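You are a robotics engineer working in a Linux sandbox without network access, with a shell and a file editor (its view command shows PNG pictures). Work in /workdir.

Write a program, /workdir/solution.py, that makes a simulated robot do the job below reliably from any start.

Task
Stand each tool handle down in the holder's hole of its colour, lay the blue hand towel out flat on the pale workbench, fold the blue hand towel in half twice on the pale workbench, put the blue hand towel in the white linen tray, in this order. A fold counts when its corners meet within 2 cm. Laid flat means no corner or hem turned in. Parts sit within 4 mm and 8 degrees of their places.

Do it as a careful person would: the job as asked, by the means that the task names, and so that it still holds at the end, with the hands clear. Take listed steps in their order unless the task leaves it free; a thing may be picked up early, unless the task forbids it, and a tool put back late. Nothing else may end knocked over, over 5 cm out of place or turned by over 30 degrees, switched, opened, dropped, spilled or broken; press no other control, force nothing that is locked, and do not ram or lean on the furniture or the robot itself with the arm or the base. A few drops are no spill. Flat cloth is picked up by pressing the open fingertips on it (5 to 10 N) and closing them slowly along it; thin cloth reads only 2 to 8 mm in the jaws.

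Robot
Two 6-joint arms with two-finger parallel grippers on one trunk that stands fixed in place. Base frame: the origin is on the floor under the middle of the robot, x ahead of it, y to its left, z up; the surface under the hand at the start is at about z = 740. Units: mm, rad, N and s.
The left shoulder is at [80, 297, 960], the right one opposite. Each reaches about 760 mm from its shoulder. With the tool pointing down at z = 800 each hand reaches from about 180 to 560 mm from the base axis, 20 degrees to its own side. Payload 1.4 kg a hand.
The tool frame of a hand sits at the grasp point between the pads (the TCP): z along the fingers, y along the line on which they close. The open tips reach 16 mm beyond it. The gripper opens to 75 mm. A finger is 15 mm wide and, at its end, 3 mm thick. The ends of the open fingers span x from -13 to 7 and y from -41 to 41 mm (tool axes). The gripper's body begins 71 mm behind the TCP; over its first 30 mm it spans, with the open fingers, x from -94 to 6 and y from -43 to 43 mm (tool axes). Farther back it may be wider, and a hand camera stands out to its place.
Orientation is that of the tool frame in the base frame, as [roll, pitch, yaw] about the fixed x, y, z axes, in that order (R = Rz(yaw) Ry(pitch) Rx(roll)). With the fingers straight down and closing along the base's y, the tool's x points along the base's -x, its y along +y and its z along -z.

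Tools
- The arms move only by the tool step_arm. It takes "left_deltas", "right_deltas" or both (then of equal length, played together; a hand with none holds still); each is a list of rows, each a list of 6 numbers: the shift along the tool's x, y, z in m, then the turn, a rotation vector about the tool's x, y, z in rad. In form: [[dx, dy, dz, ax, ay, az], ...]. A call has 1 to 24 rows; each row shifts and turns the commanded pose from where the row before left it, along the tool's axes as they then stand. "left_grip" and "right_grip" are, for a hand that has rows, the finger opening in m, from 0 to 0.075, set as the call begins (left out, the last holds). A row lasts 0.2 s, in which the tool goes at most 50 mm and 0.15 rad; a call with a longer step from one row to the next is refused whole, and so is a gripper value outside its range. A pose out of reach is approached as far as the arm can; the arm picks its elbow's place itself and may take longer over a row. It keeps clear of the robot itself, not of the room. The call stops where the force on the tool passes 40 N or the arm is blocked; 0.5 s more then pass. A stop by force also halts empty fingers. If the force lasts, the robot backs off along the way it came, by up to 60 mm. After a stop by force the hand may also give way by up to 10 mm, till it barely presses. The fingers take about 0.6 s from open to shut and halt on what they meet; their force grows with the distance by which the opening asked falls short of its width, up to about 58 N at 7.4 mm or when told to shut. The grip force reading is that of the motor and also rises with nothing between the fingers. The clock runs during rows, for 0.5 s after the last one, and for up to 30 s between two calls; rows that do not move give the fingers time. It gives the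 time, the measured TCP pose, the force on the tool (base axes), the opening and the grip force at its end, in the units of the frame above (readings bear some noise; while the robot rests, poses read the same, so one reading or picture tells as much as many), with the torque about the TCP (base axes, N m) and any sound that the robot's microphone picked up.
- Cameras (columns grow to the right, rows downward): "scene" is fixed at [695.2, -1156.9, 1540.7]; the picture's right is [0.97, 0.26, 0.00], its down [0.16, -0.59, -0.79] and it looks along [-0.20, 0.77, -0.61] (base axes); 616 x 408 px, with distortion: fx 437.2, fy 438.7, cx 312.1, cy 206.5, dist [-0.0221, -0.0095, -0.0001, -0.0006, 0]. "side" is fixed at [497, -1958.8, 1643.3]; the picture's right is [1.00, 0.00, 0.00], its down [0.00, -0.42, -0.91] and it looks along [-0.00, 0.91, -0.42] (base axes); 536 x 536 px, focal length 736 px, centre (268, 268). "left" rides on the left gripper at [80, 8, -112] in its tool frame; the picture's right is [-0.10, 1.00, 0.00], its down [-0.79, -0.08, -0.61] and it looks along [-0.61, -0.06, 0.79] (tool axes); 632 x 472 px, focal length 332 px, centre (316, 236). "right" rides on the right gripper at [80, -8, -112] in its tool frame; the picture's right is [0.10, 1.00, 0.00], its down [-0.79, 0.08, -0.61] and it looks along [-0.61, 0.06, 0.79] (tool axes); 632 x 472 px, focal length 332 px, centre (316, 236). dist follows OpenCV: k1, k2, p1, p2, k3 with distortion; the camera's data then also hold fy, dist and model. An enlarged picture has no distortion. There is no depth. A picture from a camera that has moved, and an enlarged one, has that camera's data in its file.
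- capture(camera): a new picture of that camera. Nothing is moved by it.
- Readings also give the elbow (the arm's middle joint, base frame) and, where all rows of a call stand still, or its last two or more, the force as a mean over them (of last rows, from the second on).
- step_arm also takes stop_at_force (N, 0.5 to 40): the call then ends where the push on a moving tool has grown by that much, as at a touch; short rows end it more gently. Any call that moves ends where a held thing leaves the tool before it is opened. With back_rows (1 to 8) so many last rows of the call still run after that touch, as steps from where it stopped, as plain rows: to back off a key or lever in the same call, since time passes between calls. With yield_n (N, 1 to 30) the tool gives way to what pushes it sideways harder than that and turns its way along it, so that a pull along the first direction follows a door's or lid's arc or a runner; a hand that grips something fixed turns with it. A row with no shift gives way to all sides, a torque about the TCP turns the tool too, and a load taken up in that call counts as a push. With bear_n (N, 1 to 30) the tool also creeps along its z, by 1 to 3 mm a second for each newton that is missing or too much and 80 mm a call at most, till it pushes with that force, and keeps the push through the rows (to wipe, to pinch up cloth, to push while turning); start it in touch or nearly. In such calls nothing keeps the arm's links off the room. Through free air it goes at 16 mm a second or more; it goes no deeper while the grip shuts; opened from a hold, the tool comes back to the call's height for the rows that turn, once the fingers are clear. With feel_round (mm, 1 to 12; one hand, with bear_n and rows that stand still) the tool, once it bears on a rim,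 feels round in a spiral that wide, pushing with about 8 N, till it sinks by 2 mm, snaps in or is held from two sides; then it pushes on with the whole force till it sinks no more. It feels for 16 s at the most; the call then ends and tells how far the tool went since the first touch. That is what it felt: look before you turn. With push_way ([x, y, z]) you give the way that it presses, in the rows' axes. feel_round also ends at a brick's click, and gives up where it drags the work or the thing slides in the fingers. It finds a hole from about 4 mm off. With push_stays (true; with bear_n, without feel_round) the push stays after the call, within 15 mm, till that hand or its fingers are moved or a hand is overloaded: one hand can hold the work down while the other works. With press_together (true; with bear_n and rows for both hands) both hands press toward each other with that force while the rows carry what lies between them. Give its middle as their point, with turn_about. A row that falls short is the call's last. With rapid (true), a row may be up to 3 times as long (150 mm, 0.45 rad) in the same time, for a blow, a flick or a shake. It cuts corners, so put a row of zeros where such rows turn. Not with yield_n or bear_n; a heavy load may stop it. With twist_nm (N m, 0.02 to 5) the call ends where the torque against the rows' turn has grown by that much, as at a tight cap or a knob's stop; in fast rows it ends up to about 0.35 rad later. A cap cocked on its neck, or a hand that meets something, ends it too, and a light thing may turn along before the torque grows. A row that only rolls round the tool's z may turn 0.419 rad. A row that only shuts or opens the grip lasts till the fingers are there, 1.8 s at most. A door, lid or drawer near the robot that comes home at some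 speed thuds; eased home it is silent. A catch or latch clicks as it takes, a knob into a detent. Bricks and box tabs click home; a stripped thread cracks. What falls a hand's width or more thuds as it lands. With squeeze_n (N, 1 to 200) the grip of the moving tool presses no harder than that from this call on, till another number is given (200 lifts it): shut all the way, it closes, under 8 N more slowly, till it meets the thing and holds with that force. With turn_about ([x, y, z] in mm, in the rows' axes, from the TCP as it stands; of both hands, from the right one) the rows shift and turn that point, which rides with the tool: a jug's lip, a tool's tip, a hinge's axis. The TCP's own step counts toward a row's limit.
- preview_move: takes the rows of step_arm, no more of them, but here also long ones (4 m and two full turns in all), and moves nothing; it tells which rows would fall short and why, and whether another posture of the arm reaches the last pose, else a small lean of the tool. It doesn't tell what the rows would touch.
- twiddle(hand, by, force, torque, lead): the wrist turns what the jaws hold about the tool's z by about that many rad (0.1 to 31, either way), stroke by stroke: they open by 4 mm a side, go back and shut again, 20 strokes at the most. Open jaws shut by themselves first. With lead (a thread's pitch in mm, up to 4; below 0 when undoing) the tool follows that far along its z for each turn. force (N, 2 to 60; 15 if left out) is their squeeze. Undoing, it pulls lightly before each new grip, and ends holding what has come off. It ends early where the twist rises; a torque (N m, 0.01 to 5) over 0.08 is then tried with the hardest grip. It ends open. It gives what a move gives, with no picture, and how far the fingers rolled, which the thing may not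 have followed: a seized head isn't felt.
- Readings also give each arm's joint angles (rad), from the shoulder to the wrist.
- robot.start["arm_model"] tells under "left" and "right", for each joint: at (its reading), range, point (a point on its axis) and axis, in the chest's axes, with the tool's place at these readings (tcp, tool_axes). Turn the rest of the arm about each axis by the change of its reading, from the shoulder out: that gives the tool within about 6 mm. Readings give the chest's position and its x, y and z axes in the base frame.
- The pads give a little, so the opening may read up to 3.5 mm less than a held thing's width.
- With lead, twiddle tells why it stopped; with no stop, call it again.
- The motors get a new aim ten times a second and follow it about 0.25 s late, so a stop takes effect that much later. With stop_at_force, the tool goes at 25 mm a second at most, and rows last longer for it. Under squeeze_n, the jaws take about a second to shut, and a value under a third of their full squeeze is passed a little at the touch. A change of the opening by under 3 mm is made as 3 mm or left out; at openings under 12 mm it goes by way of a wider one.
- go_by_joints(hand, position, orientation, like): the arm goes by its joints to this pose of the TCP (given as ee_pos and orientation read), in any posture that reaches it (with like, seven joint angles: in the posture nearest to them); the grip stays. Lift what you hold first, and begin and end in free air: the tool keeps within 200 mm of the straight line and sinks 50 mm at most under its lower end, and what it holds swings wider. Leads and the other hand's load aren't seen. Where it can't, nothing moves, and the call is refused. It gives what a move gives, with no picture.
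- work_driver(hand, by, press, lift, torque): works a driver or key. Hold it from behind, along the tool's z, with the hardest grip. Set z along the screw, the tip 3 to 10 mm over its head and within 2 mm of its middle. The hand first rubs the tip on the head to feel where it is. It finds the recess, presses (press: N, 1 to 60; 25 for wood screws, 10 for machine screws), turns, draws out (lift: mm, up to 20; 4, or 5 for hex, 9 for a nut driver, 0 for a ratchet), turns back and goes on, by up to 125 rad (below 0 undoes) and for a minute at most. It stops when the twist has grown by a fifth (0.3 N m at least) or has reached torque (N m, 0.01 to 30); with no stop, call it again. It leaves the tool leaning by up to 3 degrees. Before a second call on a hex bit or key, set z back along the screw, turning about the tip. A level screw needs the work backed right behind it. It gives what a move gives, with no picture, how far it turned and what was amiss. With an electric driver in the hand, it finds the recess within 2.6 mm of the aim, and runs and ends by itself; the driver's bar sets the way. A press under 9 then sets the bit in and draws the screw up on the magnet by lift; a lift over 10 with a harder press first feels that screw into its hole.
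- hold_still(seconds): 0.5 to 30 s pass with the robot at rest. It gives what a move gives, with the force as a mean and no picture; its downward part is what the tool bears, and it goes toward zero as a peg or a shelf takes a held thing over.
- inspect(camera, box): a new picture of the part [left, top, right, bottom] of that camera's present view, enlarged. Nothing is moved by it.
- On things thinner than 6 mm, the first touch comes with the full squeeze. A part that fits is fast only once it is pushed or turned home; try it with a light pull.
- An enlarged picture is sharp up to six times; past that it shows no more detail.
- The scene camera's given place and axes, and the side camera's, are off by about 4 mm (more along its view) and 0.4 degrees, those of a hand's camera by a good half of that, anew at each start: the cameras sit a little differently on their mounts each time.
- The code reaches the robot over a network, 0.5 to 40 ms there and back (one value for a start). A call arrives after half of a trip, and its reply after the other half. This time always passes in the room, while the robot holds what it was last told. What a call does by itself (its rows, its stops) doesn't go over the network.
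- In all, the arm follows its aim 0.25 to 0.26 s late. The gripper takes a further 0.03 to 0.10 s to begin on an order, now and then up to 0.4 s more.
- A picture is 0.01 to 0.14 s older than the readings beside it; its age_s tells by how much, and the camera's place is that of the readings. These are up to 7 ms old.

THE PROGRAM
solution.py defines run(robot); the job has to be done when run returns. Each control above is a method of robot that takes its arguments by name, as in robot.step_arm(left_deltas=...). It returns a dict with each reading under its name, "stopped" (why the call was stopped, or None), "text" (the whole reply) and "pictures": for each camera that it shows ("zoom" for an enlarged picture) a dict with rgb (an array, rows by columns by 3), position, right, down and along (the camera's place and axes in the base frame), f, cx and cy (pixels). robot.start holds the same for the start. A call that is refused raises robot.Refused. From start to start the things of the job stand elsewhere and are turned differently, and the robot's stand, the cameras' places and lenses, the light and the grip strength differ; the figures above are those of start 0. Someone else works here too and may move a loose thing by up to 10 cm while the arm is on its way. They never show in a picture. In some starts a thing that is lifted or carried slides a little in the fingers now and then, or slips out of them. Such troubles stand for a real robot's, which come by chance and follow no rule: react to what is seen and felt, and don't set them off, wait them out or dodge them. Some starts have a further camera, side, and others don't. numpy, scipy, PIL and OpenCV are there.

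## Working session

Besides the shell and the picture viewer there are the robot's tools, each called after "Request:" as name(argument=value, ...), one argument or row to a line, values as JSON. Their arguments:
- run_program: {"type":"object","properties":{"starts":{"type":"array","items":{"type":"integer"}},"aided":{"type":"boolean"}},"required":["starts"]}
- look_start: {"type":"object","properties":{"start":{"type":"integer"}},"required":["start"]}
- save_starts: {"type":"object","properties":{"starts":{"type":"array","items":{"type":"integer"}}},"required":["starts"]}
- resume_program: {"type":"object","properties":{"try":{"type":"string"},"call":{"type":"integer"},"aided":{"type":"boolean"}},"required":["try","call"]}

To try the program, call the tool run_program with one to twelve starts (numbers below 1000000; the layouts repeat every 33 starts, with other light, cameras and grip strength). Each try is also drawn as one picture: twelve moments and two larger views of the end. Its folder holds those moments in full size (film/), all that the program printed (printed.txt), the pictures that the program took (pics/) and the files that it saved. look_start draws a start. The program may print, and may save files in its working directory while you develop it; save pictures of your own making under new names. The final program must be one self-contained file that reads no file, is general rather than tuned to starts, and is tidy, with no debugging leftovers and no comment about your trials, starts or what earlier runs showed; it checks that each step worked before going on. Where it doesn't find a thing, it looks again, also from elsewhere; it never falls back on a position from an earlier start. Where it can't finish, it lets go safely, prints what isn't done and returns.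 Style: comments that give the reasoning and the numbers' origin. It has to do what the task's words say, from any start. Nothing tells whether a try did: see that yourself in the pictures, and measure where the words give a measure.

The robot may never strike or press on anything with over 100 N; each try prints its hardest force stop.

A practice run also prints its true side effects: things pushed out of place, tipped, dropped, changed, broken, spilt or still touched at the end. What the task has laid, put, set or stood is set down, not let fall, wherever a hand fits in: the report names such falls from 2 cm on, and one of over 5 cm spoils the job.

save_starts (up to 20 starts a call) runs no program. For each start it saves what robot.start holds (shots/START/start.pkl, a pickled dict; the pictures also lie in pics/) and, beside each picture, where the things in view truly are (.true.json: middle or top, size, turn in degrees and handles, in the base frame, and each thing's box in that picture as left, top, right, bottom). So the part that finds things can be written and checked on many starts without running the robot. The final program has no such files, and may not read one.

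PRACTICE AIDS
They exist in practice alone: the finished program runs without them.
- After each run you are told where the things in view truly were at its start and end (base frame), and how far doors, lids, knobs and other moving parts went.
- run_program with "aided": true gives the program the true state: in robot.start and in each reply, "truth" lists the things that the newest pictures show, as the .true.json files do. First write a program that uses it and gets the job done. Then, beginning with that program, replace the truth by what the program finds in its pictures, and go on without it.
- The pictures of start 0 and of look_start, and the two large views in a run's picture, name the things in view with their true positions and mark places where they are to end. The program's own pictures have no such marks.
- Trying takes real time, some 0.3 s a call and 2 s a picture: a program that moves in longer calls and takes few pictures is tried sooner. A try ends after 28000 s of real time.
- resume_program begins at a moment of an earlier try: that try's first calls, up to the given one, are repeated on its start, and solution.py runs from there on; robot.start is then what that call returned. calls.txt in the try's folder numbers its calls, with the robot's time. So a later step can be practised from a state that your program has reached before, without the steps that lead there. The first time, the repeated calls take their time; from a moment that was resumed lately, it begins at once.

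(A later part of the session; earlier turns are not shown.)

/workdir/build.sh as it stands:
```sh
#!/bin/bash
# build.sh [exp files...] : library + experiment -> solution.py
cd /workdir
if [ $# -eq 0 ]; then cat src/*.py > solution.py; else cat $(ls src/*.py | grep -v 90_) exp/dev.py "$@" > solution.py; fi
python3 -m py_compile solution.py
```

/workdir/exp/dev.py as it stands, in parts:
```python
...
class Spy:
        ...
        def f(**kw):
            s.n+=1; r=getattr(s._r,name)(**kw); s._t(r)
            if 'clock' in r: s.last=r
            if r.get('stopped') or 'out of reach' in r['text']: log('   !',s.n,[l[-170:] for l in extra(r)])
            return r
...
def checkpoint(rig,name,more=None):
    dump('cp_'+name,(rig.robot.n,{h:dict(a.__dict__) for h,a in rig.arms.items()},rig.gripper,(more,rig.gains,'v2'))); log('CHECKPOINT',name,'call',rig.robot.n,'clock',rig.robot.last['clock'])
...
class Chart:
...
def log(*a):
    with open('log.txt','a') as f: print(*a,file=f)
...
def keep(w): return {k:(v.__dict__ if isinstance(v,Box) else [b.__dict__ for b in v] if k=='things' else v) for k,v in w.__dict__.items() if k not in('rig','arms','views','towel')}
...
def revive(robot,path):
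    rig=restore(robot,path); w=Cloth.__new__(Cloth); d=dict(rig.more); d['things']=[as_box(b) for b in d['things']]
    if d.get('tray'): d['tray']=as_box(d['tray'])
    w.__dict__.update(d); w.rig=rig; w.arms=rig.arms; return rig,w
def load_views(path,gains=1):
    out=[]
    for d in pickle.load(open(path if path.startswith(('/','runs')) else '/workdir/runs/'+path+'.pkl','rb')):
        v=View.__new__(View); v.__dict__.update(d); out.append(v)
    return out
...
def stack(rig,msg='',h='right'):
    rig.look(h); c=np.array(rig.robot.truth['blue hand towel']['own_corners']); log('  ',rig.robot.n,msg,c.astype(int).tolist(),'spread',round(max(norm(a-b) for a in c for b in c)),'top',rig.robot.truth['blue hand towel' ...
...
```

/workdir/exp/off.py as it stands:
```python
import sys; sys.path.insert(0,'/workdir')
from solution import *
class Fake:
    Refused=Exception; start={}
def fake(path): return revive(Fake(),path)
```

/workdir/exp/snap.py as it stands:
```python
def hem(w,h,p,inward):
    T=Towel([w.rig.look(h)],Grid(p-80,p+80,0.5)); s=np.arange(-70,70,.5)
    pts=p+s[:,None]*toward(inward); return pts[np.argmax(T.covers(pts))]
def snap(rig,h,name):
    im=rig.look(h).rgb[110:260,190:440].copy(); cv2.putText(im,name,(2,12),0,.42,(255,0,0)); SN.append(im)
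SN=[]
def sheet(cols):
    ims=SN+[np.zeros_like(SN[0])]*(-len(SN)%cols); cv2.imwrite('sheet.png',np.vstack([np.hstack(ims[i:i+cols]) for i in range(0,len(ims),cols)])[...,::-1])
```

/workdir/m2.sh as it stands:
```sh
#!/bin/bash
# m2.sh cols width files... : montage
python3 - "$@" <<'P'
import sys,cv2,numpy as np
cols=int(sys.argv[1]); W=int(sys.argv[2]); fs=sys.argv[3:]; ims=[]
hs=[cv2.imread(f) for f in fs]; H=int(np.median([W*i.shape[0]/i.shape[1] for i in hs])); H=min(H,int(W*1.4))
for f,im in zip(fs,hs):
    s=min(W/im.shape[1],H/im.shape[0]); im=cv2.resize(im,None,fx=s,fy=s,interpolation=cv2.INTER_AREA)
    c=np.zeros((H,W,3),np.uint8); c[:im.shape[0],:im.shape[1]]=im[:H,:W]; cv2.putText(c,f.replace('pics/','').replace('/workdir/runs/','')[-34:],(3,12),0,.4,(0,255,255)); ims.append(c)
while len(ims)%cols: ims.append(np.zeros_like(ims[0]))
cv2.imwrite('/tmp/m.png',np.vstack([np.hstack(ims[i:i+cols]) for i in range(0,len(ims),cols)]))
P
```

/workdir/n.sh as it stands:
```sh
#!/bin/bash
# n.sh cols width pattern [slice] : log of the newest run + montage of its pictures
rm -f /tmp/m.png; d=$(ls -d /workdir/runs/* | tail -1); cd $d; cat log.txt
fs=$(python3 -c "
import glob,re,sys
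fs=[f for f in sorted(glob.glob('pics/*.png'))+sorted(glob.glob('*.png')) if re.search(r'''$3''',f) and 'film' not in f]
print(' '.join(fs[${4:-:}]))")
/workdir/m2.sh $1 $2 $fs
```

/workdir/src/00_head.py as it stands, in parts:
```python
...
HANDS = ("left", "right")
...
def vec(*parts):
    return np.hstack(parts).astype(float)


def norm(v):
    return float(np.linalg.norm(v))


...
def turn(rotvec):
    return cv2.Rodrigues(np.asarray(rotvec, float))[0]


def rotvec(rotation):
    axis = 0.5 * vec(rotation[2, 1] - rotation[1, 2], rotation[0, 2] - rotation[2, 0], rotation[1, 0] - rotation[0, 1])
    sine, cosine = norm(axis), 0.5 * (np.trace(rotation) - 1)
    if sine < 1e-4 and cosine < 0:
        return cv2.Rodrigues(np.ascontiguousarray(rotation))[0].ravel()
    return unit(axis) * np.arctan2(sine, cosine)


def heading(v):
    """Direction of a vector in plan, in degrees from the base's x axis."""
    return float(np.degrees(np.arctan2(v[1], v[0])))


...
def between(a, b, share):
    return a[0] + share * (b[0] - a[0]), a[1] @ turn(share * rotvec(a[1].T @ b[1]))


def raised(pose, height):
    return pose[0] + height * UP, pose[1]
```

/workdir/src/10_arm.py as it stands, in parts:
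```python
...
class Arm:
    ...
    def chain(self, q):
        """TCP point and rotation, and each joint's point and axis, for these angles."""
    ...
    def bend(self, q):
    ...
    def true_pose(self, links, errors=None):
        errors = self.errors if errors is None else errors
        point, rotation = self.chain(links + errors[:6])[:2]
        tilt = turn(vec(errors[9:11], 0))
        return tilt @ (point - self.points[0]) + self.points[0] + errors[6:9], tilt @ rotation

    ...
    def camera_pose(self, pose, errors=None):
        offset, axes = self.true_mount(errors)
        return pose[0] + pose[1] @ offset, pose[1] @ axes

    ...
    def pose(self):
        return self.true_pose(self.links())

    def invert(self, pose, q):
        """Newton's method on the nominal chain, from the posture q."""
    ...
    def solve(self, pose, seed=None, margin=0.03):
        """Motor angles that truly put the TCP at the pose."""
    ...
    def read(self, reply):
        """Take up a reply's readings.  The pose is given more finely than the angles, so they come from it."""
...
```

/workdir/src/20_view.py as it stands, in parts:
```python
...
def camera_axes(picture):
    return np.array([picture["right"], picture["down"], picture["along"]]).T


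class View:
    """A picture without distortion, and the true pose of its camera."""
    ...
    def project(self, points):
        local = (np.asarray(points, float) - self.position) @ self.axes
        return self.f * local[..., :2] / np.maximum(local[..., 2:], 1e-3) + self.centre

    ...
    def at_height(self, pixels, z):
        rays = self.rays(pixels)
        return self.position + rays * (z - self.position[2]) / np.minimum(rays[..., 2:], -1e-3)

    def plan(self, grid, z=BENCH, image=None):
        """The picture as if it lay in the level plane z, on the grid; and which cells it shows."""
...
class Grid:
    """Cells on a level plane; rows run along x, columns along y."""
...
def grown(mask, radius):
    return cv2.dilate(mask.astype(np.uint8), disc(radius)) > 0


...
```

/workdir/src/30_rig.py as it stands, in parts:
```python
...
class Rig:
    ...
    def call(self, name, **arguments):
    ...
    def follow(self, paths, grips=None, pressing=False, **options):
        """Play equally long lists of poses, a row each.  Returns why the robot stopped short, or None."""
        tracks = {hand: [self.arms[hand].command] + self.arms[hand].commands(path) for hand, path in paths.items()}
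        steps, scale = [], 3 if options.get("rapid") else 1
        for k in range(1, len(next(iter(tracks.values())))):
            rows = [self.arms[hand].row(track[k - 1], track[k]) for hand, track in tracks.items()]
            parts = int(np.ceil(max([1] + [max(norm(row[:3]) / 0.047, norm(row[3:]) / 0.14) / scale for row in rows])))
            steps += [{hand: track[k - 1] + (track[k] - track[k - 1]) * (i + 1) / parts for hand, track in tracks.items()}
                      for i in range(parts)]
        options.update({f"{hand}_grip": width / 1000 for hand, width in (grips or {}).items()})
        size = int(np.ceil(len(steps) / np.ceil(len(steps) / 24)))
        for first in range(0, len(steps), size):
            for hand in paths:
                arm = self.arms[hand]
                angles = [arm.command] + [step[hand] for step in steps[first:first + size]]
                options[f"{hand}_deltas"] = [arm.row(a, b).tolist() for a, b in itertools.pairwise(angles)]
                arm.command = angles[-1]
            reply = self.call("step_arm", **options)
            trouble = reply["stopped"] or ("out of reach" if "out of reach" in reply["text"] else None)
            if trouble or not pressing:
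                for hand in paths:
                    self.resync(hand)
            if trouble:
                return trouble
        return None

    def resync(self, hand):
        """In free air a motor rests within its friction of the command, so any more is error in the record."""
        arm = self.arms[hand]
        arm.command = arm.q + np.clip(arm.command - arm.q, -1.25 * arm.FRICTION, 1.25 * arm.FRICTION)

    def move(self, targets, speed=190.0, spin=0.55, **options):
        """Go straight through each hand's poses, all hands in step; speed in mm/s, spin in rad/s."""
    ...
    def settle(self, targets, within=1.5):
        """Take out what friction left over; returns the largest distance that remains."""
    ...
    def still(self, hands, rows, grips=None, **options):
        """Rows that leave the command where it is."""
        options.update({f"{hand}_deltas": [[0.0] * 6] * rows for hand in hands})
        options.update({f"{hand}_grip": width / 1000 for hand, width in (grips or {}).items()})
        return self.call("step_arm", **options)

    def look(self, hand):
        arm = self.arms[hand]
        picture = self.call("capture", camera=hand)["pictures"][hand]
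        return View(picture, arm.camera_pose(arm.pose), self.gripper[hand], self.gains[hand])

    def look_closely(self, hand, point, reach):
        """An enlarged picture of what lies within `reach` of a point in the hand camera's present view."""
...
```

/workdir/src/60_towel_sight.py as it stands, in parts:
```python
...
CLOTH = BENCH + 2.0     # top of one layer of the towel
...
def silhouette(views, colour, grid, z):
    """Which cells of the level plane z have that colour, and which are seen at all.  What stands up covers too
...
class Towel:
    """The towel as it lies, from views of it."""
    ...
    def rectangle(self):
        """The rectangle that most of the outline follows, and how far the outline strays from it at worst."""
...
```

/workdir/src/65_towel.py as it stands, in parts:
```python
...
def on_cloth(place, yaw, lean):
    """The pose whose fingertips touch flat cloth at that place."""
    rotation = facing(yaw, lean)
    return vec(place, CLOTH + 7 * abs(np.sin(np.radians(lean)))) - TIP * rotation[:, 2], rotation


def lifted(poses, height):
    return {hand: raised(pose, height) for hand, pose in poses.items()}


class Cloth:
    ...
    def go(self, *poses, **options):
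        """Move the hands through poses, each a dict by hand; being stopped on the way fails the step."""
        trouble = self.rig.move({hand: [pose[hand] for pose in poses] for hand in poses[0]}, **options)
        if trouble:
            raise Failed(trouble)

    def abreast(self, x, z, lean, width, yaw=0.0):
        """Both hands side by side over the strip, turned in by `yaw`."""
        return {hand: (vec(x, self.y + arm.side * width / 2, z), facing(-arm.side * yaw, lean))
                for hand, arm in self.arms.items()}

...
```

```bash
cd /workdir; ./n.sh 3 480 'zoom|chart'; ls runs/051*/pics | grep png | tr '\n' ' '
```

```text
{'left': array([208.6,  81.3]), 'right': array([ 224.3, -208. ])} 217.5
{'left': (array([209.7,  82.9]), 92, np.float64(0.3)), 'right': (array([ 231.5, -198.8]), 105, np.float64(1.9))}
   74 flat [[686, 117, 741], [701, -174, 741], [252, -195, 741], [223, 91, 740]] spread 547 top 752.0
{'left': (array([210.6,  65.9]), np.float64(3.1051928665224104), np.float64(-86.89480713347758)), 'right': (array([ 229.6, -181.9]), np.float64(3.1051928665224104), np.float64(93.10519286652242))}
  at [array([-0.5,  0.6, -1.2]), array([-1.3, -2.2,  2. ])]
   (3, 38, 3.5) [(array([ 3.4, -1.2, -0.6]), 38.4, array([-2.3,  3.2, 10.8])), (array([-6.1, -2. ,  1.4]), 37.9, array([-3.6, -2.1, 13.9]))]
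   (12, 20, 4) [(array([-3.7, -0.2,  0.4]), 20.6, array([-2.9,  0.1, 11.9])), (array([-0.8, -1.7,  1.8]), 19.2, array([-3.4, -2.2, 12.5]))]
   ! 85 ['stopped in row 1 (left hand): the held thing left the tool; the commanded pose is now the measured one']
   (17, 10, 4) [(array([-3.6, -1.4,  2.7]), 8.2, array([-0.1, -0.1,  2.3])), (array([ 3.5, -2. ,  3.1]), 9.4, array([0. , 0.5, 2.7]))]
   (22, 0, 4) [(array([-2.9, -0.9,  2.2]), 2.2, array([-3.6,  2.9,  9.6])), (array([4.7, 0.9, 2.7]), 2.4, array([-1.3, -2. , 10.8]))]
  held [2.1, 2.4] [array([ 4.5, -0.5, 45.9]), array([-1.8,  1.4, 49.4])]
   88 held [[664, 112, 741], [677, -181, 741], [265, -181, 787], [248, 84, 794]] spread 507 top 811.0
   91 up [[537, 94, 741], [545, -198, 741], [243, -183, 953], [225, 83, 966]] spread 482 top 981.0
CHECKPOINT up call 93 clock 111.9
   95 over [[536, 94, 741], [545, -198, 741], [354, -172, 881], [334, 87, 893]] spread 386 top 908.0
{'left': (array([523.3,  88.7]), 97, np.float64(0.5)), 'right': (array([ 531.6, -190.2]), 99, np.float64(0.6))}
   103 down [[536, 94, 741], [545, -198, 741], [503, -172, 750], [494, 86, 758]] spread 292 top 775.0
CHECKPOINT down call 105 clock 120.1
   107 open [[536, 94, 741], [545, -198, 741], [506, -182, 744], [495, 94, 745]] spread 296 top 757.0
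   110 free [[536, 94, 741], [546, -198, 741], [506, -182, 744], [497, 95, 745]] spread 297 top 757.0
   f1 121 open 0.49 top 757.0 rect [412.8 -62.2] -88 [295.2 228.5] stray 114 area 50442.0 edges [292, 43, 277, 39]
CHECKPOINT f1 call 121 clock 132.0
087_right.png 089_left.png 090_right.png 091_right.png 092_left.png 093_right.png 107_right.png 108_left.png 111_right.png 112_scene.png 113_zoom.png 115_right.png 116_left.png 117_right.png 124_right.png 125_left.png 126_zoom.png 128_right.png 129_zoom.png 132_right.png 133_left.png 134_zoom.png 136_left.png 137_right.png 139_left.png 140_right.png 143_left.png 144_right.png 
```

View /tmp/m.png

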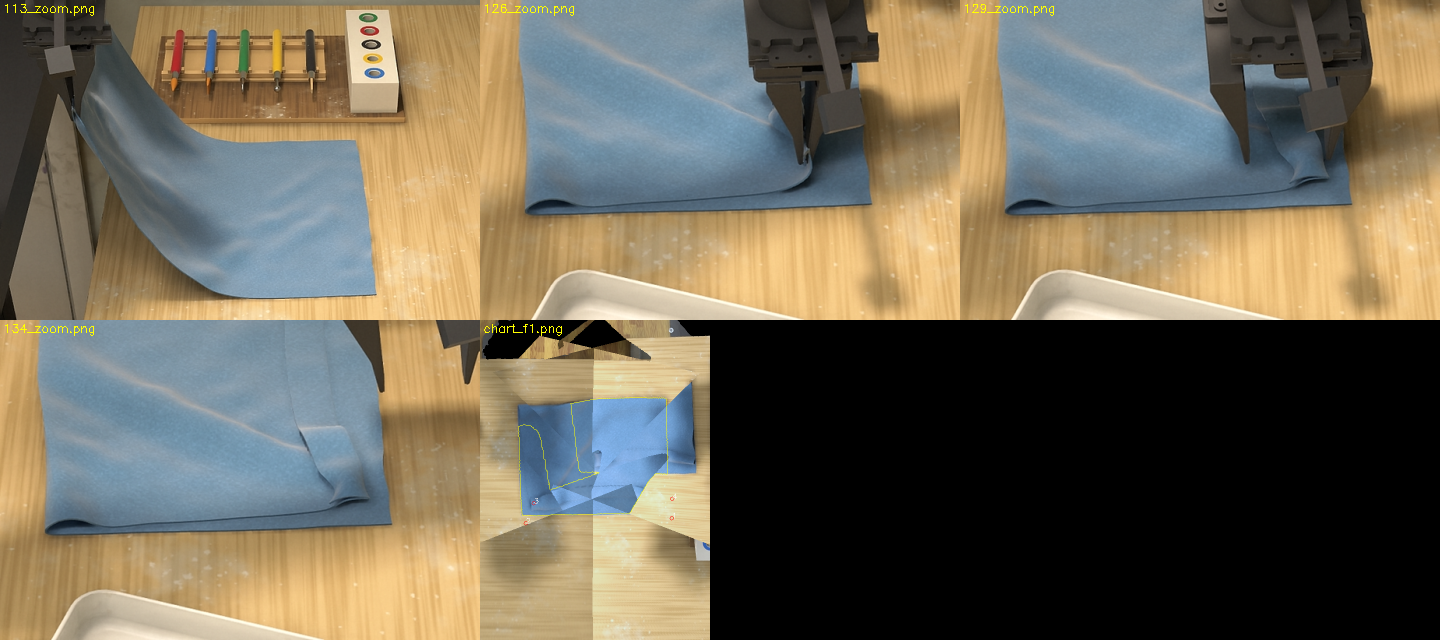

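```bash
cd /workdir; python3 - <<'E'
exec(open('/workdir/exp/off.py').read())
vs=load_views('051_start198/views_f1')
for v in vs: print(v.position, heading(-v.axes[:,1]), np.degrees(np.arccos(-v.axes[2,2])))
import json
for n in ('136_left','137_right','139_left','140_right','143_left','144_right'): d=json.load(open(f'runs/051_start198/pics/{n}.json')); print(n,d['position'],d['along'],d.get('age_s'))
ims=[cv2.resize(v.rgb,None,fx=.5,fy=.5) for v in vs]
cv2.imwrite('/tmp/m.png',np.vstack([np.hstack(ims[0::2]),np.hstack(ims[1::2])])[...,::-1])
E
tail -12 runs/051_start198/calls.txt | cut -c1-150
```

```text
[ 313.9  190.2 1090.3] 95.05230773034798 27.235848188713895
[ 312.6 -309.7 1092.6] -94.4506118746275 28.161416466575144
[ 218.5   98.1 1098. ] 166.60061590057896 37.5266211403461
[ 211.  -216.7 1103.1] -166.09836577307888 38.49777680779818
[ 367.6  115.1 1063. ] 154.57456946523087 65.42490156626033
[ 362.6 -235.2 1068. ] -154.31012241954423 65.14071132719941
136_left [326.5, 185.8, 1085.3] [0.0231, -0.5084, -0.8608] 0.029
137_right [323.3, -306.1, 1084.9] [0.0438, 0.5196, -0.8533] 0.023
139_left [223.2, 101.5, 1091.7] [0.6411, -0.22, -0.7352] 0.019
140_right [224.5, -210.4, 1101.7] [0.6125, 0.1721, -0.7715] 0.034
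143_left [379.1, 120.4, 1061.8] [0.8848, -0.3334, -0.3255] 0.025
144_right [378.1, -231.3, 1066.0] [0.8711, 0.3039, -0.3857] 0.03
110 125.0 s capture
111 125.1 s capture
112 125.1 s inspect
113 127.2 s step_arm
114 127.2 s capture
115 127.2 s capture
116 130.2 s step_arm
117 130.2 s capture
118 130.2 s capture
119 132.0 s step_arm
120 132.0 s capture
121 132.0 s capture
```

View /tmp/m.png

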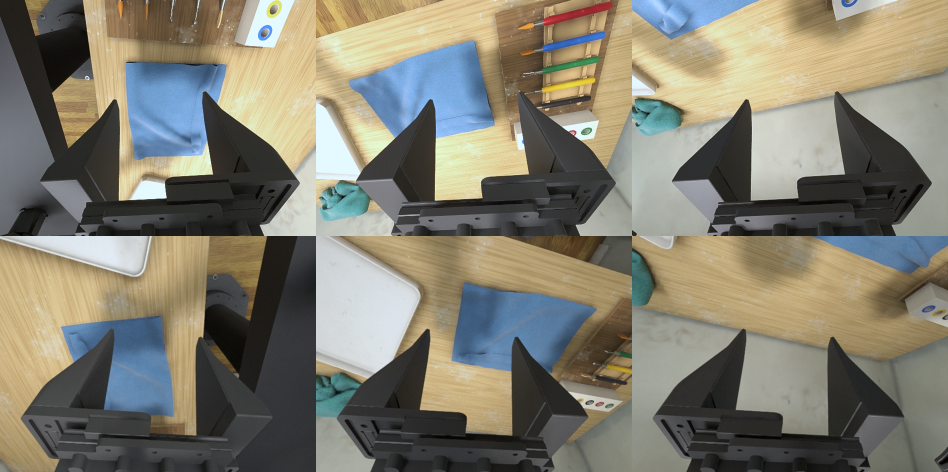

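```bash
cd /workdir; python3 - <<'E'
exec(open('/workdir/exp/off.py').read())
vs=load_views('051_start198/views_f1'); g=Grid((200,-300),(650,200),2.0)
ims=[]
for v in vs:
    p,s=v.plan(g,CLOTH); p[~s]=0; ims.append(p)
ims.append(Chart(vs,g).rgb); T=Towel(vs); print(T.rectangle()[1],T.area)
ims.append(np.dstack([silhouette(vs,bluish,g,CLOTH)[0].astype(np.uint8)*255]*3))
cv2.imwrite('/tmp/m.png',np.vstack([np.hstack(ims[:4]),np.hstack(ims[4:])])[...,::-1])
E
```

```text
114.12786254070767 50442.0
```

View /tmp/m.png

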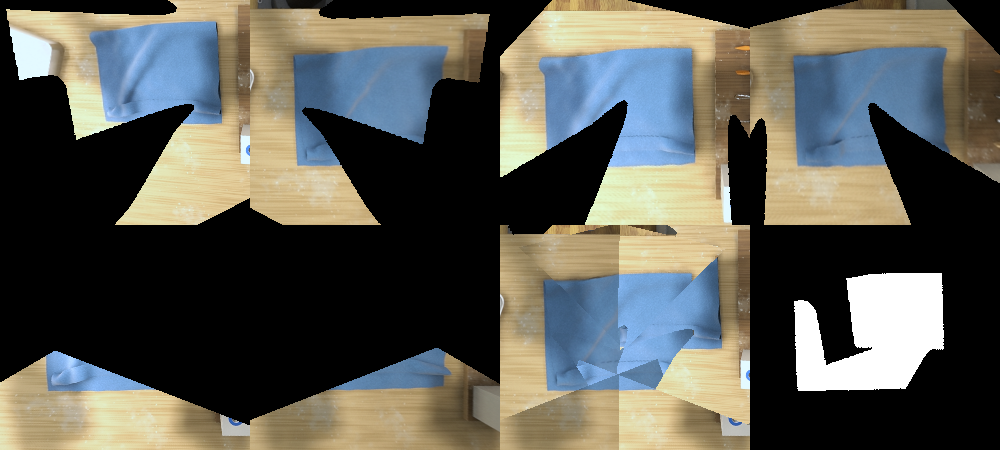

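```bash
cd /workdir; cat runs/051_start198/pics/136_left.json; echo; cat runs/044_start198/pics/175_left.json; echo; python3 - <<'E'
import cv2,numpy as np
a=[cv2.imread('/workdir/runs/'+f) for f in ['051_start198/pics/136_left.png','044_start198/pics/175_left.png']]
cv2.imwrite('/tmp/m.png',np.hstack(a))
E
```

```text
{"position": [326.5, 185.8, 1085.3], "right": [0.9997, 0.0048, 0.024], "down": [-0.0081, -0.8611, 0.5084], "along": [0.0231, -0.5084, -0.8608], "f": 332.1, "cx": 316.0, "cy": 236.0, "age_s": 0.029}
{"position": [328.3, 186.1, 1086.9], "right": [0.9994, 0.0017, 0.0346], "down": [-0.0157, -0.8656, 0.5003], "along": [0.0309, -0.5006, -0.8652], "f": 332.1, "cx": 316.0, "cy": 236.0, "age_s": 0.027}
```

View /tmp/m.png

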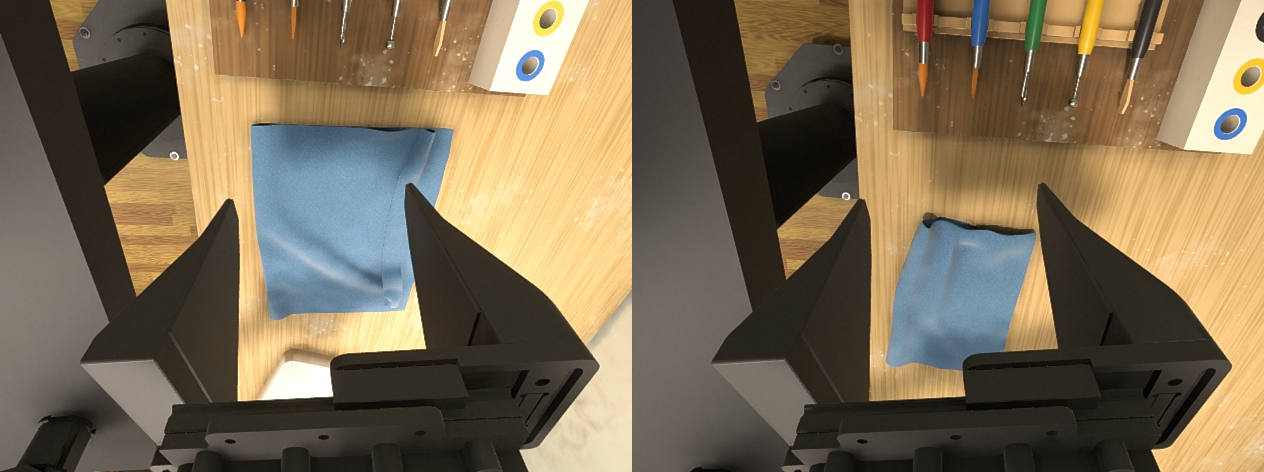

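```bash
cd /workdir; python3 - <<'E'
exec(open('/workdir/exp/off.py').read())
a=load_views('051_start198/views_f1')[0]; b=load_views('044_start198/views_f2')[0]
s=cv2.SIFT_create(contrastThreshold=0.01); ka,da=s.detectAndCompute(a.rgb,(~a.hidden).astype(np.uint8)); kb,db=s.detectAndCompute(b.rgb,(~b.hidden).astype(np.uint8))
m=[x for x,y in cv2.BFMatcher().knnMatch(da,db,k=2) if x.distance<.8*y.distance]
pa=np.array([ka[x.queryIdx].pt for x in m]); P=b.at_height(np.array([kb[x.trainIdx].pt for x in m]),743)
K=np.array([[a.f,0,a.centre[0]],[0,a.f,a.centre[1]],[0,0,1]])
ok,r,t,inl=cv2.solvePnPRansac(P,pa,K,None,reprojectionError=2.5); R=turn(r.ravel()).T; print(len(m),len(inl),-R@t.ravel(),R[:,2].round(3).tolist(),'assumed',a.position,a.axes[:,2].round(3).tolist(),np.degrees(rotvec(a.axes.T@R)))
E
cat runs/051_start198/pics/133_left.json; sed -n 100,114p runs/051_start198/calls.txt
```

```text
264 15 [ 377.5 -181.5  932.8] [-0.046, 0.539, -0.841] assumed [ 313.9  190.2 1090.3] [0.008, -0.458, -0.889] [60.   0.2  1.7]
{"position": [554.5, 166.9, 957.5], "right": [0.9714, -0.0981, 0.2165], "down": [-0.2289, -0.6314, 0.741], "along": [0.064, -0.7692, -0.6358], "f": 332.1, "cx": 316.0, "cy": 236.0, "age_s": 0.034}100 118.6 s step_arm
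101 119.4 s step_arm
102 120.1 s step_arm
103 120.1 s capture
104 120.1 s capture
105 120.1 s inspect
106 121.8 s step_arm
107 121.8 s capture
108 121.9 s inspect
109 125.0 s step_arm
110 125.0 s capture
111 125.1 s capture
112 125.1 s inspect
113 127.2 s step_arm
114 127.2 s capture
```

```bash
cd /workdir; python3 - <<'E'
exec(open('/workdir/exp/off.py').read())
a=load_views('051_start198/views_f1')[0]; b=load_views('044_start198/views_f2')[0]
ca=np.array([(213,73),(470,88),(550,93),(174,155),(530,65),(548,18),(291,352)]); cb=np.array([(262,130),(526,146),(620,153),(214,196),(597,124),(618,76),(0,0)])
z=[748,748,748,30,800,800]
P=np.array([b.at_height(p,h) for p,h in zip(cb[:6],z)])
def res(x):
    v=copy.copy(a); v.position=a.position+x[:3]; v.axes=turn(x[3:])@a.axes; return (v.project(P)-ca[:6]).ravel()
r=optimize.least_squares(res,np.zeros(6)); print(r.x[:3],np.degrees(r.x[3:]),r.fun)
E
```

```text
[11.6 -7.6 25.7] [-5.6 -6.7 -0. ] [ 0.9  0.6 -0.4  0.6  2.   1.7 -1.  -0.6 -1.2 -0.6 -0.6 -1.5]
```

```bash
cd /workdir; python3 - <<'E'
import glob,json,cv2,numpy as np
n=0;out=[]
for d in sorted(glob.glob('runs/*')):
  for h in ('left','right'):
    fs=sorted(glob.glob(f'{d}/pics/*_{h}.json')); js=[json.load(open(f)) for f in fs]
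    for k in range(len(fs)-1):
        a,b=js[k],js[k+1]
        if np.abs(np.subtract(a['position'],b['position'])).max()<0.3 and np.abs(np.subtract(a['along'],b['along'])).max()<0.001:
            A,B=[cv2.imread(f[:-4]+'png',0)[:200].astype(np.float32) for f in fs[k:k+2]]
            s,r=cv2.phaseCorrelate(A,B); n+=1; out.append((round(float(np.hypot(*s)),2),round(r,2),fs[k],a['age_s'],b['age_s']))
print(n); [print(o) for o in sorted(out)[::-1][:8]]
E
```

```text
7
(0.88, 0.96, 'runs/051_start198/pics/090_right.json', 0.03, 0.033)
(0.09, 0.97, 'runs/051_start198/pics/115_right.json', 0.03, 0.029)
(0.07, 0.93, 'runs/004_start2/pics/086_right.json', 0.022, 0.028)
(0.06, 1.01, 'runs/046_start198/pics/135_right.json', 0.018, 0.021)
(0.03, 0.98, 'runs/051_start198/pics/089_left.json', 0.018, 0.025)
(0.02, 1.0, 'runs/051_start198/pics/091_right.json', 0.033, 0.036)
(0.01, 0.99, 'runs/004_start0/pics/086_right.json', 0.038, 0.043)
```

```bash
cd /workdir; cat > exp/t31.py <<'E'
def main(robot):
    rig,w=revive(robot,'051_start198/cp_f1')
    ref=cv2.imread('/workdir/runs/051_start198/pics/136_left.png',0)[:200].astype(np.float32)
    log(robot.start['text'][:900])
    for k in range(5):
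        p=robot.capture(camera='left')['pictures']['left']; A=cv2.cvtColor(p['rgb'][:200,:,:3],cv2.COLOR_RGB2GRAY).astype(np.float32)
        log(k,p['position'],cv2.phaseCorrelate(ref,A))
        if k>=2: r=robot.hold_still(seconds=0.5); log(r['left_joint angles'],r['left_force'])
E
./build.sh exp/t31.py
```

```text
(no output)
```

Request:
resume_program(
  try="051_start198",
  call=113,
)

```text
start 198: the program ran to its end; ended at 130 s after 8 calls; force stops 0; side effects: none; picture: runs/052_start198/film.png
truly, at the start (base frame, mm): clay tool holder middle [562.0, 240.0, 771.0], turned -90.0 degrees; red round brush middle [302.0, 245.0, 767.0], turned 135.0 degrees; blue flat brush middle [347.0, 246.0, 767.0], turned 135.0 degrees; green loop tool middle [392.0, 243.0, 767.0], turned 134.0 degrees; yellow ball tool middle [437.0, 245.0, 767.0], turned 139.0 degrees; black paddle tool middle [482.0, 244.0, 767.0], turned 137.0 degrees; blue hand towel middle [421.0, -159.0, 757.0], its own corners [[488.0, -135.0, 741.0], [516.0, -221.0, 789.0], [389.0, -273.0, 741.0], [226.0, -81.0, 734.0]], 35% lying open; pale workbench top [582.0, -150.0, 740.0], turned -90.0 degrees; kit tray top [469.0, -439.0, 744.0], turned -109.0 degrees; tool rest middle [392.0, 274.0, 757.0], turned -90.0 degrees; tool board middle [437.0, 240.0, 744.0], turned -90.0 degrees
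truly, at the end (base frame, mm): clay tool holder middle [562.0, 240.0, 771.0], turned -90.0 degrees; red round brush middle [302.0, 245.0, 767.0], turned 135.0 degrees; blue flat brush middle [347.0, 246.0, 767.0], turned 135.0 degrees; green loop tool middle [392.0, 243.0, 767.0], turned 134.0 degrees; yellow ball tool middle [437.0, 245.0, 767.0], turned 139.0 degrees; black paddle tool middle [482.0, 244.0, 767.0], turned 137.0 degrees; blue hand towel middle [428.0, -54.0, 743.0], its own corners [[536.0, 94.0, 741.0], [546.0, -198.0, 741.0], [506.0, -182.0, 744.0], [497.0, 95.0, 745.0]], 49% lying open; pale workbench top [582.0, -150.0, 740.0], turned -90.0 degrees; kit tray top [469.0, -439.0, 744.0], turned -109.0 degrees; tool rest middle [392.0, 274.0, 757.0], turned -90.0 degrees; tool board middle [437.0, 240.0, 744.0], turned -90.0 degrees; white linen tray middle [469.0, -439.0, 755.0], turned -109.0 degrees
```

```bash
cd /workdir; cat runs/052*/log.txt
```

```text
clock: 127.2
left_ee_pos: [329.6, 119.6, 964.8]
left_orientation: [3.103, -0.121, 1.677]
left_force: [4.2, -2.2, 1.9]
left_moment: [0.01, 0.04, -0.06]
left_opening: 74.9
left_grip_force: 0.1
left_joint angles: [0.735, 0.375, 0.0, 1.463, 1.368, 1.679, -0.728]
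left_elbow: [146.9, 222.2, 1206.2]
right_ee_pos: [328.5, -239.8, 964.6]
right_orientation: [3.136, -0.114, -1.778]
right_force: [4.6, 0.3, 1.1]
right_moment: [0.07, -0.03, 0.06]
right_opening: 75.0
right_grip_force: 0.1
right_joint angles: [0.405, 0.155, 0.0, 1.744, 1.312, 1.66, -0.955]
right_elbow: [116.1, -276.0, 1221.2]
left joints allow a turn about the tool's z of: [1.222, -2.967]
right joints allow a turn about the tool's z of: [3.142, -1.047]
chest position: [-0.2, -0.1, 959.9]
chest axes: [[1.0, 0.0, 0.0001], [0.0, 1.0, 0.0], [-0.0001, 0.0, 1.0]]
0 [ 326.5  185.9 1085.6] ((0.010509928460635365, 0.014460585431606887), 0.9686585816442966)
1 [ 326.5  185.9 1085.7] ((1.0380726052569003, 0.7146758946213936), 0.938108990430832)
2 [ 326.5  185.9 1085.8] ((1.0476850352347924, 0.7194441176728219), 0.9389124351739884)
[0.737, 0.377, 0.0, 1.461, 1.358, 1.681, -0.726] [3.5, -2.5, 1.8]
3 [ 326.9  184.2 1085.1] ((27.094233451497246, 22.811875304238512), 0.04843550115823746)
[0.738, 0.377, 0.0, 1.468, 1.358, 1.681, -0.724] [3.5, -2.6, 1.1]
4 [ 326.4  184.9 1084.1] ((40.436691808699436, 36.650687026881265), 0.02912530556321144)
[0.738, 0.377, 0.0, 1.468, 1.358, 1.681, -0.724] [2.9, -1.7, 1.6]
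```

```bash
cd /workdir; python3 - <<'E'
exec(open('/workdir/exp/off.py').read())
import json
rig,w=fake('051_start198/cp_f1'); a=w.arms['left']
def pose_of(n):
    d=json.load(open(f'runs/051_start198/pics/{n}.json')); R=turn(rotvec(camera_axes(d)@a.mount[1].T)); p=vec(d['position'])-R@a.mount[0]
    q=a.invert((p,R),vec(0.4,0.4,1.6,1.0,1.57,0.2)); return a.true_pose(q+a.bend(q)),q
A,qa=pose_of('133_left'); B,qb=pose_of('136_left'); print(A[0],B[0])
np.set_printoptions(precision=2)
q=qa
for s in np.linspace(0,1,9):
    try: q=a.solve(between(A,B,s),q); print(q, a.chain(q)[2][2:4].round().tolist())
    except OutOfReach: print('out')
print(a.limits.T, a.errors[:6])
E
ls runs/051_start198/film; head -c 600 runs/051_start198/printed.txt
```

```text
[545.5  72.6 859.8] [315.4 134.  967.7]
[ 0.47  1.14  0.53  1.2   1.46 -1.11] [[291.0, 182.0, 1071.0], [513.0, 68.0, 1106.0]]
[ 0.5   0.97  0.8   1.14  1.49 -1.07] [[269.0, 186.0, 1109.0], [491.0, 66.0, 1120.0]]
[ 0.52  0.85  0.96  1.13  1.53 -1.04] [[250.0, 191.0, 1134.0], [468.0, 65.0, 1132.0]]
[ 0.55  0.75  1.09  1.14  1.56 -1.  ] [[231.0, 195.0, 1153.0], [446.0, 63.0, 1145.0]]
[ 0.58  0.66  1.19  1.17  1.59 -0.95] [[213.0, 200.0, 1168.0], [423.0, 61.0, 1156.0]]
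[ 0.61  0.58  1.28  1.21  1.62 -0.9 ] [[195.0, 205.0, 1180.0], [401.0, 59.0, 1168.0]]
[ 0.65  0.51  1.35  1.25  1.64 -0.85] [[178.0, 210.0, 1190.0], [379.0, 57.0, 1178.0]]
[ 0.69  0.44  1.41  1.31  1.66 -0.79] [[162.0, 216.0, 1199.0], [357.0, 55.0, 1189.0]]
[ 0.73  0.38  1.46  1.37  1.68 -0.73] [[147.0, 222.0, 1205.0], [335.0, 53.0, 1198.0]]
[[-2.58 -1.54  0.03 -1.54  0.03 -2.06]
 [ 3.02  2.06  3.05  1.54  3.11  2.06]] [ 0.01 -0.    0.    0.09 -0.01  0.08]
00_93s.png
01_98s.png
02_98s.png
03_104s.png
04_112s.png
05_112s.png
06_112s.png
07_118s.png
08_125s.png
09_132s.png
10_132s.png
11_132s.png
```

```bash
cd /workdir; cat >> exp/dev.py <<'E'
def px_shift(a,b):
    s=cv2.SIFT_create(400,contrastThreshold=0.01); (ka,da),(kb,db)=[s.detectAndCompute(v.rgb,(~grown(v.hidden,6)).astype(np.uint8)) for v in (a,b)]
    m=[x for x,y in cv2.BFMatcher().knnMatch(da,db,k=2) if x.distance<.7*y.distance]
    return round(float(np.median([norm(np.subtract(ka[x.queryIdx].pt,kb[x.trainIdx].pt)) for x in m])),1) if m else -1
E
cat > exp/t31.py <<'E'
def main(robot):
    rig,w=revive(robot,'051_start198/cp_f1')
    for a in rig.arms.values(): a.read(robot.start); a.command=a.q.copy()
    A=rig.pose('left'); B=w.abreast(320,965,-10,380,80)['left']
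    def watch(name,pose,**kw):
        rig.move({'left':pose},**kw); vs=[rig.look('left')]; F=rig.robot.last['left_force'],rig.robot.last['left_moment']
        for k in range(3): rig.call('hold_still',seconds=0.6); vs.append(rig.look('left'))
        log(name,[px_shift(v,vs[-1]) for v in vs[:-1]],F,rig.arms['left'].q.round(2).tolist())
    watch('here',raised(A,0.1))
    watch('B grip',B,grips={'left':75}); watch('A',A); watch('B',B)
    C=(A[0]-vec(60,0,0),A[1]); watch('C',C); watch('B',B); watch('B grip',B,grips={'left':50}); watch('B grip',B,grips={'left':75})
E
./build.sh exp/t31.py
```

```text
(no output)
```

Request:
resume_program(
  try="051_start198",
  call=112,
)

```text
start 198: the program ran to its end; ended at 168 s after 64 calls; force stops 0; side effects: none; picture: runs/053_start198/film.png
truly, at the start (base frame, mm): clay tool holder middle [562.0, 240.0, 771.0], turned -90.0 degrees; red round brush middle [302.0, 245.0, 767.0], turned 135.0 degrees; blue flat brush middle [347.0, 246.0, 767.0], turned 135.0 degrees; green loop tool middle [392.0, 243.0, 767.0], turned 134.0 degrees; yellow ball tool middle [437.0, 245.0, 767.0], turned 139.0 degrees; black paddle tool middle [482.0, 244.0, 767.0], turned 137.0 degrees; blue hand towel middle [421.0, -159.0, 757.0], its own corners [[488.0, -135.0, 741.0], [516.0, -221.0, 789.0], [389.0, -273.0, 741.0], [226.0, -81.0, 734.0]], 35% lying open; pale workbench top [582.0, -150.0, 740.0], turned -90.0 degrees; kit tray top [469.0, -439.0, 744.0], turned -109.0 degrees; tool rest middle [392.0, 274.0, 757.0], turned -90.0 degrees; tool board middle [437.0, 240.0, 744.0], turned -90.0 degrees
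truly, at the end (base frame, mm): clay tool holder middle [562.0, 240.0, 771.0], turned -90.0 degrees; red round brush middle [302.0, 245.0, 767.0], turned 135.0 degrees; blue flat brush middle [347.0, 246.0, 767.0], turned 135.0 degrees; green loop tool middle [392.0, 243.0, 767.0], turned 134.0 degrees; yellow ball tool middle [437.0, 245.0, 767.0], turned 139.0 degrees; black paddle tool middle [482.0, 244.0, 767.0], turned 137.0 degrees; blue hand towel middle [428.0, -54.0, 743.0], its own corners [[536.0, 94.0, 741.0], [546.0, -198.0, 741.0], [506.0, -182.0, 744.0], [497.0, 95.0, 745.0]], 49% lying open; pale workbench top [582.0, -150.0, 740.0], turned -90.0 degrees; kit tray top [469.0, -439.0, 744.0], turned -109.0 degrees; tool rest middle [392.0, 274.0, 757.0], turned -90.0 degrees; tool board middle [437.0, 240.0, 744.0], turned -90.0 degrees; white linen tray middle [469.0, -439.0, 755.0], turned -109.0 degrees
```

```bash
cd /workdir; cat runs/053*/log.txt
```

```text
here [0.5, 0.4, 0.2] ([-6.7, 3.6, -1.4], [0.01, -0.07, -0.01]) [0.47, 1.15, 0.51, 1.21, 1.46, -1.11]
B grip [74.6, 40.8, 0.1] ([3.6, -3.0, 2.0], [-0.04, 0.07, -0.03]) [0.74, 0.39, 1.44, 1.38, 1.67, -0.72]
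A [37.9, 72.0, 11.7] ([-7.4, 4.2, -1.6], [0.03, -0.06, 0.0]) [0.48, 1.16, 0.48, 1.21, 1.47, -1.11]
B [82.8, 57.3, 0.3] ([3.9, -3.1, 1.4], [-0.08, 0.08, -0.05]) [0.73, 0.38, 1.46, 1.38, 1.67, -0.73]
C [1.2, 0.3, 0.2] ([-6.7, 3.6, -1.5], [0.07, -0.01, 0.04]) [0.53, 0.81, 1.14, 0.89, 1.47, -1.05]
B [0.4, 0.3, 0.2] ([2.4, -2.7, 1.2], [-0.08, -0.01, -0.04]) [0.73, 0.37, 1.48, 1.33, 1.68, -0.74]
B grip [0.5, 0.4, 0.2] ([-2.3, 3.4, -1.5], [-0.03, -0.02, -0.01]) [0.73, 0.38, 1.47, 1.35, 1.68, -0.72]
B grip [0.4, 0.3, 0.2] ([-1.8, 2.3, -0.6], [-0.04, -0.01, 0.02]) [0.73, 0.38, 1.46, 1.35, 1.68, -0.73]
```

```bash
cd /workdir; cat > exp/t31.py <<'E'
def main(robot):
    rig,w=revive(robot,'051_start198/cp_f1')
    for a in rig.arms.values(): a.read(robot.start); a.command=a.q.copy()
    a=rig.arms['left']; A=rig.pose('left'); qa=a.q.copy(); B=w.abreast(320,965,-10,380,80)['left']
    def watch(name,pose,**kw):
        t=rig.robot.last.get('clock'); rig.move({'left':pose},**kw); t=rig.robot.last['clock']-t; vs=[rig.look('left')]; q=a.q.copy()
        rig.call('hold_still',seconds=2.5); vs.append(rig.look('left'))
        log(name,round(t,1),[px_shift(v,vs[-1]) for v in vs[:-1]],q.round(2).tolist())
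    watch('B slow',B,speed=50,grips={'left':75})
    for e in (0.85,0.75,0.66,0.58):
        P=next(p for p in ((A[0]-vec(d,0,0),A[1]) for d in range(60)) if a.solve(p,qa)[2]>e)
        watch(f'A {e}',P); watch('B',B)
    watch('A slow',A,speed=50)
E
./build.sh exp/t31.py
```

```text
(no output)
```

Request:
resume_program(
  try="051_start198",
  call=112,
)

```text
start 198: the program ran to its end; ended at 185 s after 42 calls; force stops 0; side effects: none; picture: runs/054_start198/film.png
truly, at the start (base frame, mm): clay tool holder middle [562.0, 240.0, 771.0], turned -90.0 degrees; red round brush middle [302.0, 245.0, 767.0], turned 135.0 degrees; blue flat brush middle [347.0, 246.0, 767.0], turned 135.0 degrees; green loop tool middle [392.0, 243.0, 767.0], turned 134.0 degrees; yellow ball tool middle [437.0, 245.0, 767.0], turned 139.0 degrees; black paddle tool middle [482.0, 244.0, 767.0], turned 137.0 degrees; blue hand towel middle [421.0, -159.0, 757.0], its own corners [[488.0, -135.0, 741.0], [516.0, -221.0, 789.0], [389.0, -273.0, 741.0], [226.0, -81.0, 734.0]], 35% lying open; pale workbench top [582.0, -150.0, 740.0], turned -90.0 degrees; kit tray top [469.0, -439.0, 744.0], turned -109.0 degrees; tool rest middle [392.0, 274.0, 757.0], turned -90.0 degrees; tool board middle [437.0, 240.0, 744.0], turned -90.0 degrees
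truly, at the end (base frame, mm): clay tool holder middle [562.0, 240.0, 771.0], turned -90.0 degrees; red round brush middle [302.0, 245.0, 767.0], turned 135.0 degrees; blue flat brush middle [347.0, 246.0, 767.0], turned 135.0 degrees; green loop tool middle [392.0, 243.0, 767.0], turned 134.0 degrees; yellow ball tool middle [437.0, 245.0, 767.0], turned 139.0 degrees; black paddle tool middle [482.0, 244.0, 767.0], turned 137.0 degrees; blue hand towel middle [428.0, -54.0, 743.0], its own corners [[536.0, 94.0, 741.0], [546.0, -198.0, 741.0], [506.0, -182.0, 744.0], [497.0, 95.0, 745.0]], 49% lying open; pale workbench top [582.0, -150.0, 740.0], turned -90.0 degrees; kit tray top [469.0, -439.0, 744.0], turned -109.0 degrees; tool board middle [437.0, 240.0, 744.0], turned -90.0 degrees; tool rest middle [392.0, 274.0, 757.0], turned -90.0 degrees; white linen tray middle [469.0, -439.0, 755.0], turned -109.0 degrees
```

```bash
cd /workdir; cat runs/054*/log.txt
```

```text
B slow 6.3 [2.1] [0.74, 0.38, 1.47, 1.36, 1.68, -0.72]
A 0.85 2.2 [6.1] [0.5, 0.98, 0.85, 1.04, 1.47, -1.08]
B 2.1 [0.3] [0.73, 0.37, 1.47, 1.36, 1.67, -0.73]
A 0.75 2.2 [26.1] [0.49, 1.02, 0.75, 1.09, 1.47, -1.1]
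B 2.1 [19.4] [0.72, 0.37, 1.46, 1.36, 1.67, -0.74]
A 0.66 2.1 [29.9] [0.48, 1.07, 0.64, 1.15, 1.47, -1.11]
B 2.1 [53.1] [0.73, 0.39, 1.43, 1.37, 1.68, -0.73]
A 0.58 2.1 [32.4] [0.47, 1.07, 0.69, 1.12, 1.47, -1.12]
B 2.2 [39.2] [0.73, 0.38, 1.46, 1.37, 1.68, -0.73]
A slow 6.6 [31.3] [0.47, 1.15, 0.5, 1.2, 1.46, -1.11]
```

```bash
cd /workdir; python3 - <<'E'
exec(open('/workdir/exp/off.py').read())
import json,glob
rig,w=fake('051_start198/cp_f1'); a=w.arms['left']
def view(f):
    d=json.load(open(f)); d['rgb']=cv2.imread(f[:-4]+'png')[...,::-1]; R=turn(rotvec(camera_axes(d)@a.mount[1].T)); p=vec(d['position'])-R@a.mount[0]
    q=a.invert((p,R),vec(0.4,0.4,1.6,1.0,1.57,0.2)); return View(d,a.camera_pose(a.true_pose(q+a.bend(q))),rig.gripper['left'],rig.gains['left']),q
g=Grid((400,-50),(650,200),1.0)
for f in ['runs/051_start198/pics/133_left.json']+sorted(glob.glob('runs/054*/pics/*left.json')):
    v,q=view(f)
    try: T=Towel([v],g); c=min(T.corners,key=lambda c:norm(c.point-vec(523,89))); print(f[-18:],q[2].round(2),c.point,round(c.angle))
    except Exception as e: print(f,e)
E
```

```text
pics/133_left.json 0.53 [530.3  83.3] 91
pics/139_left.json 1.47 [520.2  90.7] 95
pics/142_left.json 1.47 [521.   90.2] 94
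pics/144_left.json 0.86 [529.6  85.4] 94
pics/146_left.json 0.86 [523.9  90.5] 93
pics/149_left.json 1.48 [520.8  89.4] 94
pics/151_left.json 1.48 [520.7  89.4] 95
pics/153_left.json 0.75 [540.4  75.8] 94
pics/156_left.json 0.76 [524.1  90.9] 91
pics/158_left.json 1.47 [503.9 101.2] 95
pics/160_left.json 1.47 [520.5  89.9] 96
pics/162_left.json 0.65 [543.3  73.3] 94
pics/165_left.json 0.64 [526.1  89.1] 92
pics/167_left.json 1.43 [476.7 119.6] 93
pics/169_left.json 1.45 [521.3  89.8] 95
pics/171_left.json 0.69 [543.2  73.2] 92
pics/174_left.json 0.68 [525.4  89.8] 92
pics/176_left.json 1.46 [485.9 114.1] 93
pics/178_left.json 1.46 [520.9  89.8] 95
pics/182_left.json 0.51 [550.9  67.1] 94
pics/184_left.json 0.5 [532.2  85.6] 92
```

```bash
cd /workdir; python3 - <<'E'
s=open('src/30_rig.py').read()
s=s.replace('''            if trouble:
                return trouble
        return None
''','''            if trouble:
                return trouble
        # After a move with the elbow nearly straight, the hand takes two seconds to come to where it is read.
        elbows = [[q[2] for q in track] for track in tracks.values()]
        if not (pressing or options.get("rapid")) and any(min(e) < 1.0 and np.ptp(e) > 0.1 for e in elbows):
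            self.call("hold_still", seconds=2.5)
        return None
''')
open('src/30_rig.py','w').write(s)
E
cat >> exp/snap.py <<'E'
def close_up(rig,h,name,reach=42,up=0):
    p=rig.pose(h); im=cv2.resize(rig.look_closely(h,p[0]+(8-up)*p[1][:,2],reach).rgb,(400,299),interpolation=cv2.INTER_AREA); cv2.putText(im,name,(2,12),0,.45,(255,0,0)); SN.append(im)
E
cat > exp/t32.py <<'E'
def ruck(w,P,steps,force,watch):
    rig=w.rig
    w.go(lifted(P,50),grips=dict.fromkeys(P,steps[0])); w.go(lifted(P,12),speed=90); rig.settle(lifted(P,12),2.0); w.go(lifted(P,2),speed=50)
    rig.still(P,5,bear_n=force); log('  at',[(rig.pose(h)[0]-P[h][0]) for h in P])
    for o in steps[1:]: rig.still(P,3,grips=dict.fromkeys(P,o),bear_n=force); watch(str(o))
    log('  rucked',[(rig.pose(h)[0]-P[h][0]) for h in P])
def main(robot):
    rig,w=revive(robot,'034_start198/cp_f1'); b=Towel(load_views('034_start198/views_f1')).rectangle()[0]
    P={'left':on_cloth(b.middle+(b.half[1]-20)*b.axes[1],b.yaw-90,12),'right':on_cloth(b.middle-(b.half[1]-12)*b.axes[1],b.yaw+90,12)}
    def watch(n): [close_up(rig,h,n+h) for h in HANDS]
    ruck(w,P,(75,62,50,38),6,watch)
    Q={h:raised(rig.pose(h),6) for h in P}
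    for k in range(8):
        rig.follow({h:[Q[h]] for h in P if rig.pose(h)[0][2]<Q[h][0][2]-2}); log('   up',[(rig.pose(h)[0]-Q[h][0],w.arms[h].force[2]) for h in P])
        if all(rig.pose(h)[0][2]>=Q[h][0][2]-2 for h in P): break
    watch('up')
    for o in (20,0): rig.still(P,3,grips=dict.fromkeys(P,o)); watch(str(o))
    log([a.opening for a in w.arms.values()]); sheet(4)
    w.go(lifted(P,170),speed=110); stack(rig,'hang'); log([a.opening for a in w.arms.values()]); checkpoint(rig,'hang',keep(w))
E
./build.sh exp/snap.py exp/scoop.py exp/t32.py
```

```text
(no output)
```

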